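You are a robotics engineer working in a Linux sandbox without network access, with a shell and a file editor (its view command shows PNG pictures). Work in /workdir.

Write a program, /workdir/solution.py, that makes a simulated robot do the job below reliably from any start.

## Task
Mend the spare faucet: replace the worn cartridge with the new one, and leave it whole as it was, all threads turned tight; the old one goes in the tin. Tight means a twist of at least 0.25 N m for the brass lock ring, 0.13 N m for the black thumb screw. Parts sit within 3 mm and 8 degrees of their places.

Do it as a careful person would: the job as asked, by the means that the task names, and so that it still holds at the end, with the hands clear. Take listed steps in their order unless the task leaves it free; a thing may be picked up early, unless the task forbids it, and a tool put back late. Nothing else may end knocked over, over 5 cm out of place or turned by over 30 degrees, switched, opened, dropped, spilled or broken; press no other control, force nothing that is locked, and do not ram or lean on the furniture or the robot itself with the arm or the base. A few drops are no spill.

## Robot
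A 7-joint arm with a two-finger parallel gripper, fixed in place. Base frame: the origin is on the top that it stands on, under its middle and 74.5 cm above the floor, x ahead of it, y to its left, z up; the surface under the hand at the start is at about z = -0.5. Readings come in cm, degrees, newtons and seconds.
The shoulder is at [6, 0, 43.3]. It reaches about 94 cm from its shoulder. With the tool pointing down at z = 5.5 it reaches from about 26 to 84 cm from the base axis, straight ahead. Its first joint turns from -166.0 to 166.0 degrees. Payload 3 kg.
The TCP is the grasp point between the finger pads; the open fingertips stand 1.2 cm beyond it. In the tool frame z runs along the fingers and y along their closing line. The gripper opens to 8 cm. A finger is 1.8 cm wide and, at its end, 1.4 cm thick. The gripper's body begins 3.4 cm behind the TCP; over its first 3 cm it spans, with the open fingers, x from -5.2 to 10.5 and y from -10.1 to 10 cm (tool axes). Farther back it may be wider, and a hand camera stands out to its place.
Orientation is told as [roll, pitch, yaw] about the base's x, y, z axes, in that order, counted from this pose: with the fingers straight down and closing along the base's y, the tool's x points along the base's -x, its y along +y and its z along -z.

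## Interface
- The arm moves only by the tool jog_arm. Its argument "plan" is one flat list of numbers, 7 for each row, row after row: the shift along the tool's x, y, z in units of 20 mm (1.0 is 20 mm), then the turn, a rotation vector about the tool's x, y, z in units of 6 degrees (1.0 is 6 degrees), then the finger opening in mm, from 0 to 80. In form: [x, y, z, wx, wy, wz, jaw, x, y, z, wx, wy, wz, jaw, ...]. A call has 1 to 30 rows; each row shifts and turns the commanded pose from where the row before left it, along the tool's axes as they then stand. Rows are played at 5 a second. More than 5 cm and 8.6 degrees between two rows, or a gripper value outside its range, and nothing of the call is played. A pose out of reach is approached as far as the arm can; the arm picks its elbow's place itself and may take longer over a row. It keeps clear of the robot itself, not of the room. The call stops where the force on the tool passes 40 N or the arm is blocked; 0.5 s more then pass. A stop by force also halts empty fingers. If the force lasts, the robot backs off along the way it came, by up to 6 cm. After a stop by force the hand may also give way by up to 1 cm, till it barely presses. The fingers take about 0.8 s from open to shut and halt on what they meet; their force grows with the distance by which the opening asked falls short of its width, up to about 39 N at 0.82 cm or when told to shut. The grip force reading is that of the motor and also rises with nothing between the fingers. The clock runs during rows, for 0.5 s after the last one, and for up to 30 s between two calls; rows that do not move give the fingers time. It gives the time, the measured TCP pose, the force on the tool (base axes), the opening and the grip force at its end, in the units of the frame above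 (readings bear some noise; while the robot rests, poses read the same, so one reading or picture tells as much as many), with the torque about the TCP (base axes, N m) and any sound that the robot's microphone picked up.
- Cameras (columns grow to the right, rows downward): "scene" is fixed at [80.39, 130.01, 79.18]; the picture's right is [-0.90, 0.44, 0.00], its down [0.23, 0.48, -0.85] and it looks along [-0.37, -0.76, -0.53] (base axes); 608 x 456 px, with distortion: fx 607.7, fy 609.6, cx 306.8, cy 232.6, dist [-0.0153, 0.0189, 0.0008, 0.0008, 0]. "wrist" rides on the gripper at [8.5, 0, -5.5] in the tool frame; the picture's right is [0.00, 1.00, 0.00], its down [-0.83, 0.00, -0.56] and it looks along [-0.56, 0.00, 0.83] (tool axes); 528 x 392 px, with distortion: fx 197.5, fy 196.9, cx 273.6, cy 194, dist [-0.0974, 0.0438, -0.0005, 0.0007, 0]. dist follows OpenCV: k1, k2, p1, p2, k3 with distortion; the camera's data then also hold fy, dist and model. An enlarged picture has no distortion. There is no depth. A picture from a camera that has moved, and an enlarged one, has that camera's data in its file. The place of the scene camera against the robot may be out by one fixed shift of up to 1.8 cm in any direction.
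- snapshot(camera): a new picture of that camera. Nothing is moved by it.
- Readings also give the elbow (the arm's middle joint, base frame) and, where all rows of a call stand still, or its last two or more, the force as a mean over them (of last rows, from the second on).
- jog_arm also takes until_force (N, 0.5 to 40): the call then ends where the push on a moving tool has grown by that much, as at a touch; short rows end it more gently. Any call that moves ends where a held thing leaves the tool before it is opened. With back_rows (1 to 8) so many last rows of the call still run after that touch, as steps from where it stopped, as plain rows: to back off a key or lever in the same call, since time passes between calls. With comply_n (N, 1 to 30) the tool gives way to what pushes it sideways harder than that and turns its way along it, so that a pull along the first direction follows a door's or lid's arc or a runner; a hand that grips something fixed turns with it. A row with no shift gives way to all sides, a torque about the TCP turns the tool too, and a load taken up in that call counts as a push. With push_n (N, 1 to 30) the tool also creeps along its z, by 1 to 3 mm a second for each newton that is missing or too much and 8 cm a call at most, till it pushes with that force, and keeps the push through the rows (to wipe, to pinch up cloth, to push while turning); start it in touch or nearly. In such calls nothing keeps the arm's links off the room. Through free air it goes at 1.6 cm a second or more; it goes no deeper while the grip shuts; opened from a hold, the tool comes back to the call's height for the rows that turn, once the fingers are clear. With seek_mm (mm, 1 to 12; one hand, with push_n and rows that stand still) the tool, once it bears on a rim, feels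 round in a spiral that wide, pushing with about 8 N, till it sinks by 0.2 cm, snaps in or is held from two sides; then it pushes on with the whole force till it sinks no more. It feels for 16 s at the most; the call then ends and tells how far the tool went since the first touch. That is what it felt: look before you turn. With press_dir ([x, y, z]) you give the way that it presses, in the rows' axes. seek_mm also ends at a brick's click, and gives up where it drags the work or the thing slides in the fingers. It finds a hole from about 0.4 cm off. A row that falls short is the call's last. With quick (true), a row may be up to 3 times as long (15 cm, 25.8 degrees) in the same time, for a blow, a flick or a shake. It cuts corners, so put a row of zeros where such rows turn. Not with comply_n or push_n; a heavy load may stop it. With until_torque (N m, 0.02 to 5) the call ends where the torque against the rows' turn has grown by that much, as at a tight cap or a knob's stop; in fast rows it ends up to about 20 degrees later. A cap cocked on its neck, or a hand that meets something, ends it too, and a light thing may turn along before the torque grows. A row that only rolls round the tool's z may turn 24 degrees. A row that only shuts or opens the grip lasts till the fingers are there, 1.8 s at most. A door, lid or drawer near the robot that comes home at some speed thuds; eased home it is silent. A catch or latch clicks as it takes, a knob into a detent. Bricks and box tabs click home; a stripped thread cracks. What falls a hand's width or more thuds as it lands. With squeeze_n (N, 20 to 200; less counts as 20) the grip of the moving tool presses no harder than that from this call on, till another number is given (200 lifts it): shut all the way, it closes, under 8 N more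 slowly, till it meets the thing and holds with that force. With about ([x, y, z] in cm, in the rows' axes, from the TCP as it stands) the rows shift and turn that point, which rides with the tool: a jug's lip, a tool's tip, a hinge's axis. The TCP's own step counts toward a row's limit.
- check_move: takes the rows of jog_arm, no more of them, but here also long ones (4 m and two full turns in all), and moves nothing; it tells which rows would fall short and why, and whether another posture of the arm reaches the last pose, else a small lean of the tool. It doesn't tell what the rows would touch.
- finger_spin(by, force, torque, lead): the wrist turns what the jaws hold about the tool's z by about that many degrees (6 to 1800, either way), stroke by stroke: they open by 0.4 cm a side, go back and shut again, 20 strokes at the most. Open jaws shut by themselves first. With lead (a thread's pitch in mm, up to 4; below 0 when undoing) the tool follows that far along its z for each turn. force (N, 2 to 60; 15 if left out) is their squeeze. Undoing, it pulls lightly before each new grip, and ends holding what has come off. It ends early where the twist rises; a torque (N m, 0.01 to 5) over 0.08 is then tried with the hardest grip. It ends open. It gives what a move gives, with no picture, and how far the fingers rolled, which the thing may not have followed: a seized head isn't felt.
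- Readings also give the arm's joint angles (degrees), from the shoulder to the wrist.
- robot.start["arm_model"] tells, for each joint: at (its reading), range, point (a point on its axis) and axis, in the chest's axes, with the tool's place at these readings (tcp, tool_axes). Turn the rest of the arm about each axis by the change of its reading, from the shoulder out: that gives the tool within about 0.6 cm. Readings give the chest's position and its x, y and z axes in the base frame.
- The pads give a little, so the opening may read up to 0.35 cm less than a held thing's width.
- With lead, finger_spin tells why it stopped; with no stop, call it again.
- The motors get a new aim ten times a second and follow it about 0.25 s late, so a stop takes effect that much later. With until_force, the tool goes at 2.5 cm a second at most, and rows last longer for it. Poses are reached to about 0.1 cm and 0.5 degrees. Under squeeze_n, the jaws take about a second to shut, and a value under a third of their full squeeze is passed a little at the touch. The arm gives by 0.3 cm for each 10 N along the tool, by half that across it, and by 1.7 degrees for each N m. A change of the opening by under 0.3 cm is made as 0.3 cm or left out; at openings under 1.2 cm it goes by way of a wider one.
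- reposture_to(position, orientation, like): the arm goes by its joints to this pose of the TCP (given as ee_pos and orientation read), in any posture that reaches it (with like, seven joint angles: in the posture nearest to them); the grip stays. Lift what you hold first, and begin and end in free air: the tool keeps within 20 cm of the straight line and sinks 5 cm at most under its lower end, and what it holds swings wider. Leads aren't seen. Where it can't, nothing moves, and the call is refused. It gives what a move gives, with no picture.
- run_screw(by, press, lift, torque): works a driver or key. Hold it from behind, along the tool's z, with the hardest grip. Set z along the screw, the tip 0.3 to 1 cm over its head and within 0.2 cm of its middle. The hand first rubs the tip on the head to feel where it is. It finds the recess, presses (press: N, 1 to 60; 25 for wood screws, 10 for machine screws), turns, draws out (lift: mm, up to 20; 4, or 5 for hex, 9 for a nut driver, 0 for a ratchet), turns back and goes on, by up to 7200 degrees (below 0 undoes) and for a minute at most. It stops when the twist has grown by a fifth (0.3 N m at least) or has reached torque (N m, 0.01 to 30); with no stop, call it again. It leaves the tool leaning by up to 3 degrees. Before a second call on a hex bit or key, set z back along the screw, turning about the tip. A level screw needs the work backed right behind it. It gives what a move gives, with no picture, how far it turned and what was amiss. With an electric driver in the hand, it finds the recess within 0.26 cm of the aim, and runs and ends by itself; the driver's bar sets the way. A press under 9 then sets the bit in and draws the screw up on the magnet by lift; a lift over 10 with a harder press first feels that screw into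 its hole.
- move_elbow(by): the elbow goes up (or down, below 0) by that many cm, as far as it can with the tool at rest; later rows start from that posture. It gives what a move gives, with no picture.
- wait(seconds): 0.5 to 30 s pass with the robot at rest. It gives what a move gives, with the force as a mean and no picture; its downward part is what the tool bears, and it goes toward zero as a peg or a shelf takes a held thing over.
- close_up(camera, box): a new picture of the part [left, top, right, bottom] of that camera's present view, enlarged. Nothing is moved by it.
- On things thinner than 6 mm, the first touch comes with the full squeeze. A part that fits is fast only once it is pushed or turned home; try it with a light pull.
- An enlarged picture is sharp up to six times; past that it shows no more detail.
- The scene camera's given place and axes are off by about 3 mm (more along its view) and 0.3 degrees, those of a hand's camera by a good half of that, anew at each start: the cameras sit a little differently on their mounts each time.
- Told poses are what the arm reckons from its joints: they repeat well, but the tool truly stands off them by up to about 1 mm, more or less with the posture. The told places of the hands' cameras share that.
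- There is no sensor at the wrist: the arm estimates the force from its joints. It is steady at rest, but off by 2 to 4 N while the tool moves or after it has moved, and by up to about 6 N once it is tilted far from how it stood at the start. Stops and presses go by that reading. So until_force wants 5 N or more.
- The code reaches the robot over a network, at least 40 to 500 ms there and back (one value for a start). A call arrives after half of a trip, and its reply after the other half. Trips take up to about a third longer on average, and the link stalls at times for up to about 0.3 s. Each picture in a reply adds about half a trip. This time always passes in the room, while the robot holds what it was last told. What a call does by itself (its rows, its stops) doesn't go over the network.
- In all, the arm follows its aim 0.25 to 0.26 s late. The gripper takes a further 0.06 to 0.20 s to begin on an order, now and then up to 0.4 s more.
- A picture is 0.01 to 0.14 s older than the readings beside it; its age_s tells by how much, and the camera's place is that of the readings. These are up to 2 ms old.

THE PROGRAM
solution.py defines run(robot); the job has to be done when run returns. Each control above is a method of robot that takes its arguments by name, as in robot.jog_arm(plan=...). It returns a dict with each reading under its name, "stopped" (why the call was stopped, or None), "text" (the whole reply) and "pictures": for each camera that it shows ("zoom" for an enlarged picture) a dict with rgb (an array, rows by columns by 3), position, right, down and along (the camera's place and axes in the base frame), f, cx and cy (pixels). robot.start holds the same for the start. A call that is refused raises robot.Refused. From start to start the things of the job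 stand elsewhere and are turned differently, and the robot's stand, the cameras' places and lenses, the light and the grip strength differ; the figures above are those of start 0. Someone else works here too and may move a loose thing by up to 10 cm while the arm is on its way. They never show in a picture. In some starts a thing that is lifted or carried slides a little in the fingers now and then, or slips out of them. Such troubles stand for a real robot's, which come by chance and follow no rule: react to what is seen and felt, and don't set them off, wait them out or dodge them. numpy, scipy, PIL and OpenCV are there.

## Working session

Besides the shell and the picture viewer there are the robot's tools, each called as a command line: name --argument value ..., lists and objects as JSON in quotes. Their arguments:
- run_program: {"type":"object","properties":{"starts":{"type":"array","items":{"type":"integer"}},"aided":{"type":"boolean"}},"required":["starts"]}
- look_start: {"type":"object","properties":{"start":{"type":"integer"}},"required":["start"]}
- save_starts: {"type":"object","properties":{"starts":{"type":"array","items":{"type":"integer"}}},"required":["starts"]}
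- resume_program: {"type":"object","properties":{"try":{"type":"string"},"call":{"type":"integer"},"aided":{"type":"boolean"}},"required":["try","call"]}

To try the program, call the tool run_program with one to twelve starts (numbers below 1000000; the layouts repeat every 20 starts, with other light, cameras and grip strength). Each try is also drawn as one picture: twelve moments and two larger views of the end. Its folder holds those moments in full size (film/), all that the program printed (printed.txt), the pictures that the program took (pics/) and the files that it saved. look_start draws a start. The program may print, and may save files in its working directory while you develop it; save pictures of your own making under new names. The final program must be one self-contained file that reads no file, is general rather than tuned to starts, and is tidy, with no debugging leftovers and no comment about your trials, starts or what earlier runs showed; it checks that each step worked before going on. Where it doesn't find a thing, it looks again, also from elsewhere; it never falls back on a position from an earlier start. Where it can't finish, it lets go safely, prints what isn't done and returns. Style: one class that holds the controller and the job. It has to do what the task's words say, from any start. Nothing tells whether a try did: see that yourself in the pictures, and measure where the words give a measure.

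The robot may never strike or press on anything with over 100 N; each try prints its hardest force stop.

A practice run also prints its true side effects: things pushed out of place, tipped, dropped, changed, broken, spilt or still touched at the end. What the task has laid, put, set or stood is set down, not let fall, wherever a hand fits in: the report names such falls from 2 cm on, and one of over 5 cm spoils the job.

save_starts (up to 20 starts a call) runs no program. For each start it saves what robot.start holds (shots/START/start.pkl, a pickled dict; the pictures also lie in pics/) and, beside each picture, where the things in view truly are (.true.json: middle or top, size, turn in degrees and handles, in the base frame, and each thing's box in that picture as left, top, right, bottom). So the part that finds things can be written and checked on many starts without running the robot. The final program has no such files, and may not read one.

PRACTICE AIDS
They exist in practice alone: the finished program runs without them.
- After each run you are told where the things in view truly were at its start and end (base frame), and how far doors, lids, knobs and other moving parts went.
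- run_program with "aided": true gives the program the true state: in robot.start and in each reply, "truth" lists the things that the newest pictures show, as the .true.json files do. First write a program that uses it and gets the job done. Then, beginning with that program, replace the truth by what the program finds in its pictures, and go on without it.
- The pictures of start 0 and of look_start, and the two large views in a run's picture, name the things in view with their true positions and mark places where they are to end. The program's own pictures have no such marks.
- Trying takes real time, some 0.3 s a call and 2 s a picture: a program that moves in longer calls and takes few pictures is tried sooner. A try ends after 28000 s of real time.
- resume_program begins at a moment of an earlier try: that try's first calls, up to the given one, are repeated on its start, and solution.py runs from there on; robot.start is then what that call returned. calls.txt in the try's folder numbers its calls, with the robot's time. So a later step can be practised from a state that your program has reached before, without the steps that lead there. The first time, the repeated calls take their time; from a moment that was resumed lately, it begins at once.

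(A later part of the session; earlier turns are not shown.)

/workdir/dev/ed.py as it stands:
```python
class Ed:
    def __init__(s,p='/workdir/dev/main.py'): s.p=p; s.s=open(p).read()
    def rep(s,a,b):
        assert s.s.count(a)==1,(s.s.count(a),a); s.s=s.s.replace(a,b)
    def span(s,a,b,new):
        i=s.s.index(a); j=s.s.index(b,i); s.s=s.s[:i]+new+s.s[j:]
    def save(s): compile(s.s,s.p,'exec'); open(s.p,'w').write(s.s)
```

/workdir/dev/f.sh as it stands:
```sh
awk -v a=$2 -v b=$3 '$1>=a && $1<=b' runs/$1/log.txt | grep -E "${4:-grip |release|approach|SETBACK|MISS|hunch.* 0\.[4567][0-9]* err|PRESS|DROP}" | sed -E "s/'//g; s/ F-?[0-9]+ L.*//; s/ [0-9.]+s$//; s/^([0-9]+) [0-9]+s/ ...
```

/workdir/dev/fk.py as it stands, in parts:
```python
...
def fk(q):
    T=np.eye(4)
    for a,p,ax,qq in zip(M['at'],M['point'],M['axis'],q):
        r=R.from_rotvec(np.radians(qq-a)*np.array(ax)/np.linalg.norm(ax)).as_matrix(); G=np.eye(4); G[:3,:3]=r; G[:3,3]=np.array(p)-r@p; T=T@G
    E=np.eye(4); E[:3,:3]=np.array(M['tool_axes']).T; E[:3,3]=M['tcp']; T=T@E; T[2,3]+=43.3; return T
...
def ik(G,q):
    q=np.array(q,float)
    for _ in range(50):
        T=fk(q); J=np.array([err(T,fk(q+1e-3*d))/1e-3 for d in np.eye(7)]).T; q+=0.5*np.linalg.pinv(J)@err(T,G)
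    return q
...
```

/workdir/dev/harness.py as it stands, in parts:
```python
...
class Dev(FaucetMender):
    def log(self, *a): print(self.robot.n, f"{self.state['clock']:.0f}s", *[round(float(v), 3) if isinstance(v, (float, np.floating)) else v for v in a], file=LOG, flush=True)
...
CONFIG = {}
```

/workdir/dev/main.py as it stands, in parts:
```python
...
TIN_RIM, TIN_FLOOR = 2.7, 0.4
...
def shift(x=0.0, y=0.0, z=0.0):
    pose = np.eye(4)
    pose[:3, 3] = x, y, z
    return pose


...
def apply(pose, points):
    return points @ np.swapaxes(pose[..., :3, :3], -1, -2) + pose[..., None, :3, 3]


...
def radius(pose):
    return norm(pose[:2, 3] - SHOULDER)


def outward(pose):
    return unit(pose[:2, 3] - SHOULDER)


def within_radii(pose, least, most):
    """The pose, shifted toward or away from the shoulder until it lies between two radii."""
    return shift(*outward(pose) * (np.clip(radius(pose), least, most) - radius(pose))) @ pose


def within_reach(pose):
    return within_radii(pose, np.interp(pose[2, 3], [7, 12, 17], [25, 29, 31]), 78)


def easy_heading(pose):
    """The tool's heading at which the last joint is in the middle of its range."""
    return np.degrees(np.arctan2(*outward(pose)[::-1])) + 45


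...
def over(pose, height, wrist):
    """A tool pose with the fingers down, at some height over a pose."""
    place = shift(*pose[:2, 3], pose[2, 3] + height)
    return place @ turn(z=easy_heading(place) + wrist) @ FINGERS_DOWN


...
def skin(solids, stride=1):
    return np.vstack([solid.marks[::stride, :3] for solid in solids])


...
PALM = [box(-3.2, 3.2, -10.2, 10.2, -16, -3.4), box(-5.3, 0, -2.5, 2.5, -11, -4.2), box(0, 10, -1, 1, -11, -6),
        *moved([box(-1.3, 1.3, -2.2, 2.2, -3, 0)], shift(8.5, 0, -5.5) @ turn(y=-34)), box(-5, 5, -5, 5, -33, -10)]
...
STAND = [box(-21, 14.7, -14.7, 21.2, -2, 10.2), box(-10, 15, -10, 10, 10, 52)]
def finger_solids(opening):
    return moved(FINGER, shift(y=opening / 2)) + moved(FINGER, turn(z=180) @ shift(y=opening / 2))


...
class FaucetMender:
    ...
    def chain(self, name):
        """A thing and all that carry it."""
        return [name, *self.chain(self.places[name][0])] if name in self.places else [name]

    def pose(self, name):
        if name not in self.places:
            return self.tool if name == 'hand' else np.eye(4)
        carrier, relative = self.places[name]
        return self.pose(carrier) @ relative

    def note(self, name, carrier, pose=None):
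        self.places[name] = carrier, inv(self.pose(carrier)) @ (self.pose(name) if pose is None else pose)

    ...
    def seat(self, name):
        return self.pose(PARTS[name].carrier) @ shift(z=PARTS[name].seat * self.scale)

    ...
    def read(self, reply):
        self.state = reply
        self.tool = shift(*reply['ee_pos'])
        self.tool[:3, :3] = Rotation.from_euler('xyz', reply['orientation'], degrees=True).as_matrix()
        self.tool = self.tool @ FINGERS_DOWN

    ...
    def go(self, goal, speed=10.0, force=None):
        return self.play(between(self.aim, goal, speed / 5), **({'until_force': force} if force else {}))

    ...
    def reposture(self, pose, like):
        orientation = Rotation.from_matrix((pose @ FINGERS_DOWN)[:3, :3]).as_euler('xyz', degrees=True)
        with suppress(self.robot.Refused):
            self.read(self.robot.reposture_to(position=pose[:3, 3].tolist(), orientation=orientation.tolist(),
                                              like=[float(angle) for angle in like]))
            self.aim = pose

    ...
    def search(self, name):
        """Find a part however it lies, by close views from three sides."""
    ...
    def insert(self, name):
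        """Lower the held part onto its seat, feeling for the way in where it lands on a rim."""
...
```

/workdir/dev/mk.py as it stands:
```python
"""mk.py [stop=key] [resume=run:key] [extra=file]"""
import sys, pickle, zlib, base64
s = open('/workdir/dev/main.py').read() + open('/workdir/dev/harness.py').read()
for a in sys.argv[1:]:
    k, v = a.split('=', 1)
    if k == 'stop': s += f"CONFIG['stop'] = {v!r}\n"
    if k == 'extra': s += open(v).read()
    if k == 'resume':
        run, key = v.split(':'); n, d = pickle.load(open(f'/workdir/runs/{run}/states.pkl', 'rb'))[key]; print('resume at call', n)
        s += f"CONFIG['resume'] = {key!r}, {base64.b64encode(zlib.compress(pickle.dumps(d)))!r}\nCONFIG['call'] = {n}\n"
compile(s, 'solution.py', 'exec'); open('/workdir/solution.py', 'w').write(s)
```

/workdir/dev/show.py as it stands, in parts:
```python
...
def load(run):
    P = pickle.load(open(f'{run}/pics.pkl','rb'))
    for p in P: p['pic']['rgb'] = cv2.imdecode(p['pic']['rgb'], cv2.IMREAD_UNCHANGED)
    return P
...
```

run_program --starts '[146,125,25,45,5,126,137,143]' --aided true

```text
start 146: the program ran to its end; ended at 1104 s after 875 calls; force stops 0; side effects: none; picture: runs/082_start146/film.png
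truly, at the start (base frame, cm): new cartridge middle [30.3, 30.7, 3.3], turned 91.0 degrees; tap lever middle [35.4, 40.3, 12.5], turned -125.0 degrees; chrome dome middle [38.0, 38.4, 9.8], turned -125.0 degrees; black thumb screw middle [38.0, 38.4, 13.2], turned 169.0 degrees; scrap top [42.5, 60.8, 0.3], turned -125.0 degrees
truly, at the end (base frame, cm): new cartridge middle [29.9, 29.7, 3.3], turned 112.0 degrees; tap lever middle [16.1, 33.4, 1.2], turned 144.0 degrees; chrome dome middle [38.1, 38.3, 9.8], turned -126.0 degrees; black thumb screw middle [25.8, 40.6, 0.9], turned -160.0 degrees; worn cartridge middle [38.1, 38.3, 9.3], turned -126.0 degrees; scrap top [42.5, 60.8, 0.3], turned -125.0 degrees; tap parts board middle [33.7, 41.5, -0.5], turned -125.0 degrees; spare faucet middle [35.7, 40.1, 4.7], turned -126.0 degrees; tin middle [42.5, 60.8, 1.2], turned -125.0 degrees; tap leaflet middle [57.7, 21.1, 11.8], turned -127.0 degrees

start 125: the program ran to its end; ended at 1370 s after 964 calls; force stops 0; side effects: none; picture: runs/082_start125/film.png
truly, at the start (base frame, cm): new cartridge middle [28.8, 1.2, 3.9], turned -175.0 degrees; tap lever middle [51.8, 4.6, 13.8], turned -176.0 degrees; chrome dome middle [52.0, 1.2, 10.9], turned -176.0 degrees; black thumb screw middle [52.0, 1.2, 14.5], turned 177.0 degrees; scrap top [71.6, 11.8, 0.6], turned -176.0 degrees; tap leaflet middle [55.1, -26.1, 13.3], turned -165.0 degrees
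truly, at the end (base frame, cm): new cartridge middle [28.8, 1.2, 3.9], turned -175.0 degrees; tap lever middle [51.8, 4.6, 13.7], turned -177.0 degrees; chrome dome middle [52.0, 1.2, 10.9], turned -177.0 degrees; black thumb screw middle [52.0, 1.2, 14.7], turned -28.0 degrees; scrap top [71.6, 11.8, 0.6], turned -176.0 degrees; spare faucet middle [51.8, 4.4, 5.4], turned -177.0 degrees; tap parts board middle [51.7, 6.7, -0.2], turned -176.0 degrees; tap leaflet middle [55.1, -26.1, 13.3], turned -165.0 degrees; tin middle [71.6, 11.8, 1.5], turned -176.0 degrees

start 25: the program ran to its end; ended at 1579 s after 941 calls; force stops 0; side effects: none; picture: runs/082_start25/film.png
truly, at the start (base frame, cm): new cartridge middle [28.8, 1.2, 3.9], turned -175.0 degrees; tap lever middle [51.8, 4.6, 13.8], turned -176.0 degrees; chrome dome middle [52.0, 1.2, 10.9], turned -176.0 degrees; black thumb screw middle [52.0, 1.2, 14.5], turned 177.0 degrees; scrap top [71.6, 11.8, 0.6], turned -176.0 degrees; tap leaflet middle [55.1, -26.1, 13.3], turned -165.0 degrees; spare faucet middle [51.8, 4.5, 5.4], turned -176.0 degrees; tap parts board middle [51.6, 6.6, -0.2], turned -176.0 degrees
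truly, at the end (base frame, cm): new cartridge middle [28.7, 1.2, 3.9], turned -175.0 degrees; tap lever middle [51.8, 4.6, 13.7], turned -177.0 degrees; chrome dome middle [52.0, 1.2, 10.9], turned -177.0 degrees; black thumb screw middle [52.0, 1.2, 14.7], turned 2.0 degrees; scrap top [71.6, 11.8, 0.6], turned -176.0 degrees; spare faucet middle [51.8, 4.4, 5.4], turned -177.0 degrees; tap parts board middle [51.6, 6.6, -0.2], turned -176.0 degrees; tap leaflet middle [55.1, -26.1, 13.3], turned -165.0 degrees; tin middle [71.6, 11.8, 1.5], turned -176.0 degrees

start 45: the program ran to its end; ended at 645 s after 416 calls; force stops 0; side effects: none; picture: runs/082_start45/film.png
truly, at the start (base frame, cm): new cartridge middle [28.8, 1.2, 3.9], turned -175.0 degrees; tap lever middle [51.8, 4.6, 13.8], turned -176.0 degrees; chrome dome middle [52.0, 1.2, 10.9], turned -176.0 degrees; black thumb screw middle [52.0, 1.2, 14.5], turned 177.0 degrees; scrap top [71.6, 11.8, 0.6], turned -176.0 degrees; spare faucet middle [51.8, 4.5, 5.4], turned -176.0 degrees; tap parts board middle [51.6, 6.6, -0.2], turned -176.0 degrees; tin middle [71.6, 11.8, 1.5], turned -176.0 degrees; tap leaflet middle [55.1, -26.1, 13.3], turned -165.0 degrees
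truly, at the end (base frame, cm): new cartridge middle [28.8, 1.2, 3.9], turned -175.0 degrees; tap lever middle [51.8, 4.6, 13.7], turned -176.0 degrees; chrome dome middle [52.0, 1.2, 10.9], turned -176.0 degrees; black thumb screw middle [38.9, 12.1, 1.3], turned -133.0 degrees; scrap top [71.6, 11.8, 0.6], turned -176.0 degrees; spare faucet middle [51.8, 4.4, 5.4], turned -176.0 degrees; tap parts board middle [51.6, 6.6, -0.2], turned -176.0 degrees; tap leaflet middle [55.1, -26.1, 13.3], turned -165.0 degrees; tin middle [71.6, 11.8, 1.5], turned -176.0 degrees

start 5: the program ran to its end; ended at 1993 s after 1334 calls; force stops 0; side effects: none; picture: runs/082_start5/film.png
truly, at the start (base frame, cm): new cartridge middle [28.8, 1.2, 3.9], turned -175.0 degrees; tap lever middle [51.8, 4.6, 13.8], turned -176.0 degrees; chrome dome middle [52.0, 1.2, 10.9], turned -176.0 degrees; black thumb screw middle [52.0, 1.2, 14.5], turned 177.0 degrees; scrap top [71.6, 11.8, 0.6], turned -176.0 degrees; tap parts board middle [51.6, 6.6, -0.2], turned -176.0 degrees; spare faucet middle [51.8, 4.5, 5.4], turned -176.0 degrees
truly, at the end (base frame, cm): new cartridge middle [28.8, 1.2, 3.9], turned -175.0 degrees; tap lever middle [51.8, 4.5, 13.7], turned -177.0 degrees; chrome dome middle [52.0, 1.1, 10.9], turned -177.0 degrees; black thumb screw middle [31.1, 3.7, 1.5], turned 150.0 degrees; scrap top [71.6, 11.8, 0.6], turned -176.0 degrees; spare faucet middle [51.8, 4.3, 5.4], turned -177.0 degrees; tap parts board middle [51.6, 6.6, -0.2], turned -176.0 degrees; tap leaflet middle [55.1, -26.1, 13.3], turned -165.0 degrees; tin middle [71.6, 11.8, 1.5], turned -176.0 degrees

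start 126: the program ran to its end; ended at 1431 s after 1011 calls; force stops 0; side effects: none; picture: runs/082_start126/film.png
truly, at the start (base frame, cm): new cartridge middle [30.3, 30.7, 3.3], turned 91.0 degrees; tap lever middle [35.4, 40.3, 12.5], turned -125.0 degrees; chrome dome middle [38.0, 38.4, 9.8], turned -125.0 degrees; black thumb screw middle [38.0, 38.4, 13.2], turned 169.0 degrees; scrap top [42.5, 60.8, 0.3], turned -125.0 degrees; tap leaflet middle [57.7, 21.1, 11.8], turned -127.0 degrees; spare faucet middle [35.6, 40.2, 4.7], turned -125.0 degrees; tap parts board middle [33.7, 41.5, -0.5], turned -125.0 degrees
truly, at the end (base frame, cm): new cartridge middle [30.3, 30.7, 3.3], turned 91.0 degrees; tap lever middle [35.7, 40.1, 12.5], turned -127.0 degrees; chrome dome middle [38.2, 38.2, 9.8], turned -127.0 degrees; black thumb screw middle [38.2, 38.2, 13.4], turned -28.0 degrees; scrap top [42.5, 60.8, 0.3], turned -125.0 degrees; spare faucet middle [35.8, 40.0, 4.7], turned -127.0 degrees; tap parts board middle [33.7, 41.5, -0.5], turned -125.0 degrees; tap leaflet middle [57.7, 21.1, 11.8], turned -127.0 degrees; tin middle [42.5, 60.8, 1.2], turned -125.0 degrees

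start 137: the program ran to its end; ended at 1839 s after 1264 calls; force stops 0; side effects: none; picture: runs/082_start137/film.png
truly, at the start (base frame, cm): new cartridge middle [45.5, 23.4, 3.5], turned 94.0 degrees; tap lever middle [55.2, 26.4, 12.9], turned -147.0 degrees; chrome dome middle [57.0, 23.7, 10.1], turned -147.0 degrees; black thumb screw middle [57.0, 23.7, 13.6], turned -128.0 degrees; scrap top [69.2, 42.5, 0.4], turned -147.0 degrees; tap leaflet middle [71.9, 1.8, 12.6], turned -139.0 degrees; spare faucet middle [55.3, 26.3, 4.9], turned -147.0 degrees
truly, at the end (base frame, cm): new cartridge middle [45.5, 23.3, 3.5], turned 94.0 degrees; tap lever middle [55.3, 26.3, 12.9], turned -147.0 degrees; chrome dome middle [57.1, 23.6, 10.1], turned -147.0 degrees; black thumb screw middle [57.1, 23.6, 13.8], turned -32.0 degrees; scrap top [69.2, 42.5, 0.4], turned -147.0 degrees; spare faucet middle [55.5, 26.2, 4.9], turned -147.0 degrees; tap parts board middle [54.2, 28.1, -0.4], turned -147.0 degrees; tap leaflet middle [71.9, 1.8, 12.6], turned -139.0 degrees; tin middle [69.2, 42.5, 1.3], turned -147.0 degrees

start 143: the program ran to its end; ended at 2079 s after 1354 calls; force stops 0; side effects: none; picture: runs/082_start143/film.png
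truly, at the start (base frame, cm): new cartridge middle [25.8, 16.5, 3.7], turned -78.0 degrees; tap lever middle [43.5, 32.7, 13.3], turned -141.0 degrees; chrome dome middle [45.5, 30.2, 10.4], turned -141.0 degrees; black thumb screw middle [45.5, 30.2, 13.8], turned -36.0 degrees; scrap top [55.4, 50.1, 0.7], turned -141.0 degrees; tap leaflet middle [58.8, 7.6, 12.7], turned -131.0 degrees
truly, at the end (base frame, cm): new cartridge middle [25.8, 16.5, 3.7], turned -78.0 degrees; tap lever middle [43.6, 32.8, 13.1], turned -141.0 degrees; chrome dome middle [45.6, 30.2, 10.4], turned -141.0 degrees; black thumb screw middle [30.1, 22.1, 1.4], turned 121.0 degrees; scrap top [55.4, 50.1, 0.7], turned -141.0 degrees; spare faucet middle [43.7, 32.6, 5.2], turned -141.0 degrees; tap parts board middle [42.2, 34.3, -0.2], turned -141.0 degrees; tap leaflet middle [58.8, 7.6, 12.7], turned -131.0 degrees; tin middle [55.4, 50.1, 1.6], turned -141.0 degrees
```

```bash
cd /workdir; cat > dev/seeks.py <<'EOF'
import sys,glob,re,numpy as np
for f in sorted(glob.glob(f'runs/{sys.argv[1]}_*/log.txt')):
    L=open(f).read().split('\n'); out=[]
    for i,l in enumerate(L):
        w=l.split()
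        if ' SEEK ' in l:
            m=re.search(r'tilt ([\d.]+)/(\d+)',L[i+1]); b=re.search(r'bias \[([^]]*)\]',l)[1].split()
            out.append(f"<s{float(w[3]):.0f} b{float(b[0])*100:.0f},{float(b[1])*100:.0f} h{float(w[5]):.1f}>{float(w[6]):.1f} t{w[8]}>{w[9]}~{float(m[1]) if m else -1:.0f}>")
        elif ' CYCLE ' in l: out.append('|')
        elif 'SETBACK' in l: out.append(f"!{w[0]} "+' '.join(w[4:11]))
        elif 'MOVED screw' in l: out.append(f'SCREW@{w[0]}')
        elif 'heard' in l: out.append(f'{w[3]}@{w[0]}')
    print(f[5:-8],' '.join(out),'\n')
EOF
python3 dev/seeks.py 082
```

```text
082_start125 | | | <s3 b9,3 h1.4>-0.1 t3>2~2> | | <s2 b9,7 h1.3>-0.0 t4>0~0> | | | | | <s2 b-9,-2 h1.4>0.0 t1>2~4> | | | | 

082_start126 | | | | | <s2 b-12,1 h1.2>-0.0 t1>0~1> | <s2 b-4,-7 h1.3>-0.0 t0>1~1> | | <s2 b8,1 h1.3>0.0 t1>1~2> | | | !793 the lever part does not come off <s2 b-8,0 h1.2>0.0 t1>0~3> | | | 

082_start137 | <s3 b8,-1 h1.3>-0.1 t1>0~1> | <s2 b4,-2 h1.2>-0.1 t1>1~2> | | | | | <s2 b-14,-4 h1.2>-0.1 t1>0~1> | | <s2 b0,-1 h1.2>-0.0 t0>1~1> | <s2 b8,0 h1.4>-0.0 t1>1~2> | !846 the lever part is not home ['fit'] !895 the lever part is not home ['fit'] !981 the lever part is not home ['fit'] !1073 the lever part is not home ['fit'] <s3 b6,7 h1.5>0.1 t0>1~3> !1171 the lever part is not home ['fit'] <s3 b-7,-3 h1.2>0.0 t0>1~1> !1264 the lever part is not home ['fit'] 

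082_start143 | | <s3 b2,-0 h1.3>0.0 t1>1~1> | | thud@414 !414 a part slipped out of the fingers <s2 b8,-5 h1.3>-0.0 t1>1~1> | | !648 a part slipped out of the fingers | | thud@806 !806 a part slipped out of the fingers !1047 the fingers missed a part ['fit', 'take', !1062 the fingers missed a part ['fit', 'take', <s3 b-3,-1 h1.3>-0.0 t1>1~1> | 

082_start146 | | | <s2 b-1,-11 h1.3>0.0 t0>0~1> | | | <s2 b5,-0 h1.3>0.0 t1>1~1> | !566 a part slipped out of the fingers !865 out of reach ['fit', 'take', 'park', 'set_down', 

082_start25 | | | | <s2 b0,-4 h1.3>-0.0 t1>0~1> | | | <s2 b1,-3 h1.4>0.0 t0>0~0> | <s3 b-2,-0 h1.4>0.1 t1>0~1> | | | | <s2 b-4,-6 h1.4>0.1 t1>0~1> | | 

082_start45 | | thud@272 !272 a part slipped out of the fingers SCREW@273 | 

082_start5 <s3 b-3,-15 h1.3>-0.1 t0>0~4> | | <s2 b-1,-9 h1.4>-0.1 t0>0~2> | <s3 b-13,10 h1.4>-0.0 t1>1~4> | <s2 b-2,-4 h1.3>-0.0 t0>1~0> | <s2 b-2,11 h1.4>0.0 t1>1~0> | <s3 b-3,-1 h1.4>0.0 t4>4~1> | | | | <s3 b8,6 h1.4>0.0 t1>0~2> | | | thud@902 !902 a part slipped out of the fingers !1048 a part slipped out of the fingers | 
```

```bash
cd /workdir && tail -22 runs/082_start146/log.txt | cut -c1-190; cat runs/082_start146/printed.txt; echo; grep -E "PRESS|CAL|SURVEY" runs/082_start137/log.txt | awk '{printf "%s:%s/%s/%s  ", $1,$5,$6,$8}'; echo; bash dev/f.sh 082_start137 800 850 . 150
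```

```text
833 1067s check would fall short: row 1, 2, 3, 4 (row 1: joint 5, 6 at its end (1 is at the shoulder); short by 10.0 cm and 1.0 degrees; another p
834 1067s check would fall short: row 1, 2, 3, 4 (row 1: joint 5, 6 at its end (1 is at the shoulder); short by 10.4 cm and 1.0 degrees; another p
835 1067s check would fall short: row 1, 2, 3, 4 (row 1: joint 5, 6 at its end (1 is at the shoulder); short by 10.7 cm and 1.0 degrees; another p
836 1067s check would fall short: row 1, 2, 3, 4 (row 1: joint 5, 6 at its end (1 is at the shoulder); short by 12.2 cm and 1.0 degrees; another p
837 1067s check would fall short: row 1, 2, 3, 4, 5, 6, 7 (row 1: joint 5, 6 at its end (1 is at the shoulder); short by 10.0 cm and 1.0 degrees; 
838 1067s check would fall short: row 1, 2, 3, 4, 5, 6, 7 (row 1: joint 5, 6 at its end (1 is at the shoulder); short by 10.4 cm and 1.0 degrees; 
839 1067s check would fall short: row 1, 2, 3, 4, 5, 6, 7 (row 1: joint 5, 6 at its end (1 is at the shoulder); short by 10.7 cm and 1.0 degrees; 
840 1067s check would fall short: row 1, 2, 3, 4, 5, 6, 7 (row 1: joint 5, 6 at its end (1 is at the shoulder); short by 12.2 cm and 1.0 degrees; 
841 1067s check would fall short: row 5, 6 (row 5: joint 6, 7 at its end (1 is at the shoulder); short by 0.2 cm and 8.0 degrees; another posture 
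842 1067s check would fall short: row 5, 6 (row 5: joint 6, 7 at its end (1 is at the shoulder); short by 0.2 cm and 8.0 degrees; another posture 
843 1067s check would fall short: row 5, 6 (row 5: joint 6, 7 at its end (1 is at the shoulder); short by 0.2 cm and 8.0 degrees; another posture 
844 1067s check would fall short: row 1, 5, 6 (row 1: joint 5, 6 at its end (1 is at the shoulder); short by 1.1 cm and 0.0 degrees; another postu
847 1076s approach 144 wrist 116 lean 15 gap [1.27] at [ 9.59 14.94] r 37 2.4s
848 1076s see #134 lever room 0.61 err [-0.08  0.1  -0.01] tilt 0.0/0 yaw 0.6  0.6s
851 1080s grip lever 2.095 40.0 [0.04 0.02 0.08] [-1.4, 0.9, -0.1] 145.0 F-126 L-89/0 N-32
854 1082s see #135 lever hand 0.551 err [-0.03 -0.03  0.  ] tilt 1.1/0 yaw 0.3 chg [-0.08 -0.02 -0.06] [ 0.1  1.1 -0.7] 0.5s
854 1082s   lifted lever 144 [-2.4, -0.1, -3.0]
858 1088s approach 503 wrist 117 lean 14 gap [1.45] at [ 9.59 12.94] r 39 0.5s
859 1088s see #137 lever hand 0.596 err [-0.    0.09 -0.03] tilt 2.7/1 yaw 0.7 chg [ 0.04 -0.01 -0.08] [ 0.1  0.5 -0.4] 0.5s
862 1092s release lever room dz -0.078 [-0.8, 0.2, -0.7] tilt 0 F-126 L-90/0 N-32
865 1095s !! SETBACK out of reach ['fit', 'take', 'park', 'set_down', 'release', 'release', 'back_off', 'go', '_play', 'play'] [74.3, 49.4, -7.6, 110.4, -164.0, -32.8, 0.7]
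875 1104s END {'new': (-5.92, 0), 'ring': (0.07, 0), 'dome': (-0.04, 0), 'lever': (-11.39, 0), 'screw': (-12.49, 90)} lever yaw 270.0 new yaw -32.0 worn [ -4.4 -22.5   9. ] faucet 

49:-0.145/3/L0/3  49:floor/0.15/9.9]  104:floor/-0.0/9.9]  208:0.058/4/L0/4  265:0.047/4/L1/4  322:0.078/4/L0/4  378:0.082/4/L0/4  434:0.073/4/L0/4  490:0.116/4/L0/4  547:0.106/4/L0/4  604:0.127/4/L0/4  661:0.131/4/L0/4  718:0.14/4/L0/4  775:0.148/4/L0/4  832:0.156/4/L0/4  839:0.176/4/L0/4  846:0.176/4/L0/4  881:0.192/4/L0/4  888:0.172/4/L0/4  895:0.182/4/L0/4  967:0.193/4/L0/4  974:0.173/4/L0/4  981:0.193/4/L0/4  1059:0.18/4/L0/4  1066:0.18/4/L0/4  1073:0.18/4/L0/4  1157:0.186/4/L0/4  1164:0.196/4/L0/4  1171:0.176/4/L0/4  1250:0.193/4/L0/4  1257:0.223/4/L0/4  1264:0.203/4/L0/4  
803 approach 39 wrist 87 lean 0 gap [1.49] at [ 4.59 20.82] r 35
804 see #152 lever room 0.592 err [ 0.06 0.03 -0.04] tilt 0.0/0 yaw -0.6 
807 grip lever 3.63 44.1 [ 0.03 -0.01 0.04] [0.7, 1.2, 1.0] -101.0
810 see #153 lever hand 0.467 err [ 0.04 -0. -0.25] tilt 0.6/0 yaw 0.0 chg [-0.03 -0.04 0.11] [ 0. 0.6 -0.6]
810 lifted lever 39 [0.8, 0.3, 0.3]
813 elbow -18.5 -10.8 [-0.06 -0.05 -0.06] 1.0
815 see #154 faucet room 0.637 err [-0.05 0.11 -0.14] tilt 0.0/0 yaw 0.3 
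816 see #155 lever hand 0.518 err [-0.01 0.12 -0.18] tilt 2.0/2 yaw 0.5 chg [-0.14 -0.01 0.08] [-0.5 1.9 -3.8]
817 steer True h 2.347 off [-0.1 -0.02] [0.6, 0.7, -0.9] tilt 1
818 see #156 lever hand 0.517 err [-0.03 0.06 -0.16] tilt 0.2/1 yaw 0.2 chg [ 0.04 0.02 -0.03] [-0.2 0. 0. ]
819 steer True h 2.005 off [-0.11 -0.07] [-0.9, -1.2, 1.3] tilt 0
820 steer True h 1.715 off [-0.11 0.03] [-0.9, -0.1, 0.4] tilt 1
821 steer False h 0.243 off [-0.01 -0.03] [1.3, -0.2, -1.3] tilt 1
822 see #157 lever hand 0.523 err [-0.04 0.09 -0.19] tilt 0.5/1 yaw 0.6 chg [ 0.01 -0.02 0. ] [-0.4 -0.2 -0.4]
822 release lever faucet dz 0.239 [1.3, -0.2, -1.3] tilt 1
832 PRESS lever 0.156 4
839 PRESS lever 0.176 4
846 PRESS lever 0.176 4
846 !! SETBACK the lever part is not home [fit] [32.9, 24.7, -7.6, 124.4, 6.2, 31.3, -102.6]
```

```bash
cd /workdir && grep "faucet room" runs/082_start137/log.txt | sed -E 's/.* ([0-9]+s) .*err \[ *[-0-9.]+ +[-0-9.]+ +([-0-9.]+) *\].*/\1:\2/' | awk 'NR%3==0' | tr '\n' ' '; echo; bash dev/f.sh 082_start146 566 847 "grip |release|approach [0-9]|SETBACK|NOGRASP|DRAG" 100 | tail -32; python3 - <<'EOF'
import pickle
J=pickle.load(open('/workdir/runs/082_start146/joints.pkl','rb'))
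last=None
for i,r in enumerate(J):
    if r[0]>566 and (abs(r[2][4])>90)!=(abs(J[i-1][2][4])>90):
        for s in J[i-3:i+3]: print(s[0],s[1][:4],s[2],s[4],s[5])
        print()
for s in J[-12:-6]: print(s[0],s[1][:4],s[2],s[4],s[5])
EOF
```

```text
48s:-0.44 68s:-0.77 327s:-0.02 432s:-0.03 563s:-0.06 664s:-0.07 791s:-0.09 895s:-0.11 1022s:-0.13 1144s:-0.14 1257s:-0.15 1502s:-0.16 1657s:-0.17 
566 !! SETBACK a part slipped out of the fingers [remove, park, set_down, approach, approach, travel
642 NOGRASP lever 39 [-2.6, 0.6, -0.3]
649 approach 144 wrist -79 lean 5 gap [1.82] at [ 3.54 14.12] r 36
653 grip lever 2.095 39.6 [-0.06 -0.03 -0.09] [-1.4, 1.3, 0.0] -60.0
662 approach 503 wrist 117 lean 7 gap [1.57] at [ 9.57 15.15] r 36
666 release lever room dz 0.057 [-0.3, 0.3, 0.3] tilt 2
699 NOGRASP lever 39 [-0.7, -0.2, -0.6]
747 approach 144 wrist 117 lean 15 gap [1.27] at [ 9.56 15. ] r 37
751 grip lever 2.095 39.6 [ 0.06 0.01 -0.03] [-1.9, 0.5, 0.5] 145.0
762 approach 503 wrist 117 lean 15 gap [1.29] at [ 9.59 14.92] r 37
766 release lever room dz -0.024 [-0.4, 1.3, -1.0] tilt 0
799 NOGRASP lever 39 [-1.7, 0.2, -0.5]
847 approach 144 wrist 116 lean 15 gap [1.27] at [ 9.59 14.94] r 37
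653 jog_ [80.0, 43.0, -21.2, 150.4, -36.5, -19.2, 70.1] [22.67, 31.96, 2.74] [-0.2, -5.1, 29.9]
654 jog_ [78.9, 38.6, -20.9, 152.4, -37.6, -16.6, 69.6] [22.68, 31.94, 4.55] [-0.1, -5.0, 29.9]
655 jog_ [78.9, 38.7, -20.9, 152.4, -37.6, -16.6, 69.7] [22.68, 31.95, 4.53] [-0.2, -5.0, 29.9]
659 jog_ [86.0, 45.9, -22.4, 121.5, -139.0, -27.8, -23.9] [17.11, 34.81, 6.59] [-0.2, -6.8, -125.7]
660 repo [83.1, 45.3, -18.5, 120.7, -144.6, -26.5, -18.5] [17.05, 34.78, 6.46] [-0.2, -6.8, -125.7]
661 repo [83.0, 45.3, -18.5, 120.8, -144.6, -26.5, -18.6] [17.05, 34.76, 6.45] [-0.2, -6.8, -125.7]

864 jog_ [76.7, 55.9, -11.2, 106.0, -157.4, -32.8, -4.8] [18.33, 36.44, 2.57] [0.5, -12.3, -126.5]
865 jog_ [74.3, 49.4, -7.6, 110.4, -164.0, -32.8, 0.7] [18.16, 36.17, 6.21] [0.2, -11.5, -126.3]
866 jog_ [74.3, 49.5, -7.7, 110.3, -164.0, -32.8, 0.7] [18.16, 36.16, 6.18] [0.2, -11.6, -126.3]
867 jog_ [74.4, 46.8, -7.9, 112.4, -164.0, -32.7, 0.4] [18.11, 35.99, 7.57] [-0.1, -11.0, -126.3]
868 jog_ [74.4, 46.9, -7.9, 112.4, -164.0, -32.7, 0.4] [18.12, 35.99, 7.56] [0.0, -11.0, -126.3]
869 jog_ [75.2, 44.3, -8.5, 114.4, -164.1, -32.8, 0.7] [18.02, 35.79, 8.99] [0.1, -10.4, -126.4]
```

```bash
cd /workdir && python3 - <<'EOF'
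import sys,glob,pickle; sys.path.insert(0,'dev')
from fk import *
from main import over, within_radii, shift, easy_heading, radius, outward, wrist_turn, skin, PALM, apply, finger_solids, STAND, distance
np.set_printoptions(suppress=True,precision=0,linewidth=220)
hand=skin(PALM+finger_solids(5),4)
for f in sorted(glob.glob('/workdir/runs/*/joints.pkl')):
    J=pickle.load(open(f,'rb')); B=[r for r in J if abs(r[2][4])>90 and r[4][2]>6]
    if not B: continue
    r=B[-1] if '146' not in f else B[0]; q=np.array(r[2]); T=fk(q)
    A=over(within_radii(shift(*T[:2,3]),34,70),32,0); q2=ik(A,[easy_heading(A)-45,0,0,130,0,40,0]); o=outward(T)
    P=[fk(q+s*(q2-q)) for s in (0.1,0.2,0.35,0.5)]
    print(f[14:-11],len(B),q[4:],'r',round(radius(T)),'z',round(T[2,3]),*[np.r_[(F-T)[:2,3]@o,(F-T)[:2,3]@[-o[1],o[0]],apply(F,hand)[:,2].min()] for F in P])
EOF
```

```text
033_start23 23 [-146.  -33.  -12.] r 26 z 24 [ 4.  3. 21.] [ 7.  5. 20.] [12.  6. 21.] [15.  4. 23.]
033_start25 5 [ 122.   10. -100.] r 23 z 9 [3. 2. 8.] [ 6.  4. 10.] [ 9.  7. 13.] [11.  8. 17.]
033_start29 5 [-124.    9.   22.] r 23 z 9 [ 3. -2.  8.] [ 6. -4. 10.] [ 9. -7. 13.] [11. -8. 17.]
034_start42 6 [-164.   48.  -41.] r 45 z 8 [-1. -3.  6.] [-2. -6.  6.] [-3. -9.  9.] [ -4. -10.  13.]
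041_start45 3 [-98.  37.  -9.] r 39 z 6 [ 1. -1.  8.] [ 1. -1. 10.] [ 1. -2. 14.] [ 1. -2. 18.]
041_start49 5 [-123.   10.   21.] r 23 z 9 [ 3. -2.  8.] [ 5. -5. 10.] [ 8. -7. 13.] [11. -8. 17.]
041_start50 2 [-106.   10.  -66.] r 32 z 6 [ 2. -2.  7.] [ 3. -4.  9.] [ 5. -6. 13.] [ 6. -7. 18.]
042_start2 115 [ 137.  -27. -187.] r 33 z 17 [ 4. -3. 16.] [ 8. -4. 18.] [12. -4. 21.] [13. -2. 25.]
044_start18 3 [ 127.    8. -138.] r 46 z 7 [3. 1. 9.] [ 5.  1. 12.] [ 6.  3. 16.] [ 6.  4. 20.]
045_start23 4 [-147.   13.  -62.] r 65 z 6 [ 2. -1.  7.] [ 4. -3.  9.] [ 5. -5. 13.] [ 6. -7. 17.]
045_start9 6 [ 116.   29. -155.] r 23 z 9 [ 4.  0. 11.] [ 8.  1. 14.] [11.  2. 20.] [13.  3. 25.]
047_start23 1 [ 134.    4. -120.] r 38 z 12 [ 3.  1. 13.] [ 5.  2. 15.] [ 6.  3. 18.] [ 7.  5. 22.]
049_start78 5 [ 102.   -1. -138.] r 34 z 12 [ 3.  1. 13.] [ 5.  2. 15.] [ 6.  4. 19.] [ 6.  5. 22.]
051_start89 6 [-124.   11.   23.] r 23 z 9 [ 3. -2.  8.] [ 5. -5. 10.] [ 8. -7. 13.] [11. -8. 17.]
051_start92 6 [-108.   -1.  -38.] r 29 z 9 [ 3. -1.  9.] [ 6. -2. 12.] [ 9. -4. 16.] [10. -5. 20.]
052_start89 6 [-124.   11.   22.] r 22 z 9 [ 3. -2.  8.] [ 5. -5. 10.] [ 8. -7. 13.] [11. -8. 17.]
053_start27 3 [136.   8. -37.] r 40 z 6 [3. 1. 7.] [ 5.  2. 10.] [ 7.  3. 14.] [ 7.  5. 19.]
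053_start28 2 [  97.   -6. -150.] r 41 z 7 [ 3. -0.  8.] [ 5. -0. 11.] [ 7.  1. 15.] [ 7.  2. 20.]
053_start29 6 [-122.   11.   22.] r 23 z 9 [ 3. -2.  8.] [ 5. -5. 10.] [ 8. -7. 13.] [10. -8. 17.]
065_start50 2 [-100.   11.  -63.] r 33 z 6 [ 2. -2.  7.] [ 3. -4.  9.] [ 4. -6. 13.] [ 5. -7. 18.]
075_start125 6 [ 110.   22. -171.] r 25 z 9 [ 4. -1. 11.] [ 7. -0. 14.] [10.  0. 20.] [12.  1. 25.]
075_start129 6 [-126.    8.   27.] r 23 z 9 [ 3. -2.  9.] [ 6. -4. 10.] [10. -6. 14.] [12. -7. 18.]
082_start143 5 [125. -17. -51.] r 35 z 8 [ 4. -1.  8.] [ 8. -2. 11.] [11. -1. 16.] [12.  1. 21.]
082_start146 26 [-139.  -28.  -24.] r 37 z 7 [5. 3. 7.] [ 9.  4. 11.] [14.  4. 16.] [15.  1. 21.]
```

```bash
cd /workdir && python3 - <<'EOF'
import sys; sys.path.insert(0,'dev')
from ed import Ed
e=Ed()
e.rep("[1.2, 1.2, 0.02, 0, 0,","[1.2, 1.2, 0, 0, 0,")
e.rep("0.7 if 'lost' in self.chain('faucet') else 0.02, 0, 0, 16]","0.7 if 'lost' in self.chain('faucet') else 0, 0, 0, 16]")
e.rep('''        self.go(within_reach(shift(z=np.clip(self.floor + 24 - self.aim[2, 3], 0, 6)) @ self.aim))
        if abs(self.state['joint angles'][4]) > 90:  # the wrist has turned over
            aloft = over(within_radii(shift(*self.aim[:2, 3]), 34, 70), 32, 0)
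            self.reposture(aloft, [easy_heading(aloft) - 45, 0, 0, 130, 0, 40, 0])
''','''        for _ in range(12):  # a wrist that has turned over follows only a little at a time, and is turned back aloft
            with suppress(RuntimeError):
                self.go(within_reach(shift(z=np.clip(self.floor + 24 - self.aim[2, 3], 0, 6)) @ self.aim))
            if abs(self.state['joint angles'][4]) < 90:
                return
        aloft = over(within_radii(shift(*self.aim[:2, 3]), 34, 70), 32, 0)
        self.reposture(aloft, [easy_heading(aloft) - 45, 0, 0, 130, 0, 40, 0])
''')
e.rep("if abs(height) < 0.15:","if abs(height) < 0.15 + 0.02 * self.setbacks:")
e.rep("foot = self.board @ shift(np.clip(rear, *-self.board_size[0] - [10, 1.8]))","foot = self.board @ shift(np.clip(rear - 0.5 * self.setbacks, *-self.board_size[0] - [10, 1.8]))")
e.save()
EOF
cat > dev/x146.py <<'EOF'
CONFIG['resume'] = 'fasten screw', CONFIG['resume'][1]
def _set(j):
    j.threaded = {'ring'}; j.opening = 0.6; j.aim = j.tool
    j.note('new', 'faucet', j.seat('new')); j.note('lever', 'faucet', j.seat('lever'))
    j.note('worn', 'room', j.pose('tin') @ shift(z=TIN_FLOOR)); j.note('screw', 'lost', j.seat('screw'))
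    j.places['faucet'][1][2, 3] = j.floor
CONFIG['fasten screw'] = _set
CONFIG['call'] = 553; CONFIG['most'] = 1900
EOF
python3 dev/mk.py resume="082_start146:remove lever" extra=dev/x146.py
```

```text
resume at call 551
```

resume_program --try "079_start146" --call 553 --aided true

```text
start 146: the program ran to its end; ended at 2937 s after 1348 calls; force stops 0; side effects: none; picture: runs/083_start146/film.png
truly, at the start (base frame, cm): new cartridge middle [30.3, 30.7, 3.3], turned 91.0 degrees; tap lever middle [35.4, 40.3, 12.5], turned -125.0 degrees; chrome dome middle [38.0, 38.4, 9.8], turned -125.0 degrees; black thumb screw middle [38.0, 38.4, 13.2], turned 169.0 degrees; scrap top [42.5, 60.8, 0.3], turned -125.0 degrees
truly, at the end (base frame, cm): tap lever middle [35.5, 40.2, 12.4], turned -128.0 degrees; chrome dome middle [38.0, 38.2, 9.8], turned -128.0 degrees; black thumb screw middle [19.4, 35.8, 0.9], turned 24.0 degrees; worn cartridge middle [42.4, 60.6, 3.7], turned -82.0 degrees; scrap top [42.5, 60.8, 0.3], turned -125.0 degrees; spare faucet middle [35.6, 40.0, 4.7], turned -127.0 degrees; tin middle [42.5, 60.8, 1.2], turned -125.0 degrees; tap parts board middle [33.7, 41.5, -0.5], turned -125.0 degrees; tap leaflet middle [57.7, 21.0, 11.8], turned -127.0 degrees
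```

```bash
cd /workdir; ls runs | tail -5; bash dev/f.sh 083_start146 553 1900 "grip |release|approach [0-9]|SETBACK|NOGRASP|DRAG" | head -120
```

```text
082_start146
082_start25
082_start45
082_start5
083_start146
832 !! SETBACK the screw part is nowhere to be seen [fasten, recover, find, search] [54.0, -11.8, 16.1, 159.4, 5.8, 32.1, 65.8]
992 !! SETBACK the screw part is nowhere to be seen [fasten, recover, find, search] [63.1, -11.4, 6.2, 159.4, 2.1, 31.9, 68.6]
1071 NOGRASP screw 234 [-1.0, -0.9, 0.3]
1081 approach 1728 wrist -123 lean 28 gap [0.5] at [-19.32 -17.15] r 69
1085 grip screw 2.0 39.7 [-0.06 -0.2 0.15] [-1.9, -0.2, 0.4] -177.0
1110 approach 1384 wrist 134 lean 28 gap [0.45] at [ 9.58 14.72] r 37
1114 release screw room dz 0.04 [0.7, 0.6, 1.7] tilt 180
1135 NOGRASP screw 234 [-1.8, 0.3, 0.0]
1152 approach 1728 wrist 121 lean 30 gap [0.82] at [ 9.58 14.7 ] r 37
1156 grip screw 1.917 40.3 [-0.17 -0.08 -0.06] [-1.7, 0.7, 1.0] 106.0
1166 !! SETBACK a part slipped out of the fingers [fasten, fit, take, park, set_down, approach, approach, travel, go, play] [93.9,
1225 NOGRASP screw 234 [-2.1, 0.9, 0.1]
1234 approach 1728 wrist 95 lean 29 gap [0.8] at [ 9.94 17.23] r 35
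1238 grip screw 1.948 40.2 [-0.14 -0.04 -0.07] [-1.3, 1.3, 2.8] 133.0
1251 approach 1384 wrist 145 lean 29 gap [1.2] at [ 9.58 18.78] r 33
1255 release screw room dz 0.051 [-0.5, 1.8, 1.2] tilt 179
1275 NOGRASP screw 234 [-2.0, -0.1, 1.1]
1292 approach 1728 wrist 91 lean 29 gap [0.85] at [ 9.41 18.65] r 33
1296 grip screw 2.0 39.6 [-0.03 -0.19 0.16] [-1.0, 1.1, 0.6] -175.0
1308 approach 1384 wrist 131 lean 28 gap [0.44] at [ 9.57 16.8 ] r 35
1312 release screw room dz 0.049 [-0.5, 1.0, 2.5] tilt 180
1332 NOGRASP screw 234 [-1.6, 1.3, 0.4]
1349 approach 1728 wrist 112 lean 30 gap [0.8] at [ 9.6 16.6] r 35
1353 grip screw 1.917 39.9 [ 0.11 -0.07 -0.08] [-1.3, 2.3, 0.8] -137.0
1370 approach 1384 wrist 0 lean 45 gap [0.57] at [ 8.15 12.56] r 39
1374 release screw room dz 0.388 [0.2, 0.9, 2.5] tilt 105
1733 NOGRASP screw 234 [-2.3, -0.3, 0.4]
1744 approach 1728 wrist -104 lean 17 gap [0.43] at [-23.87 7.87] r 48
```

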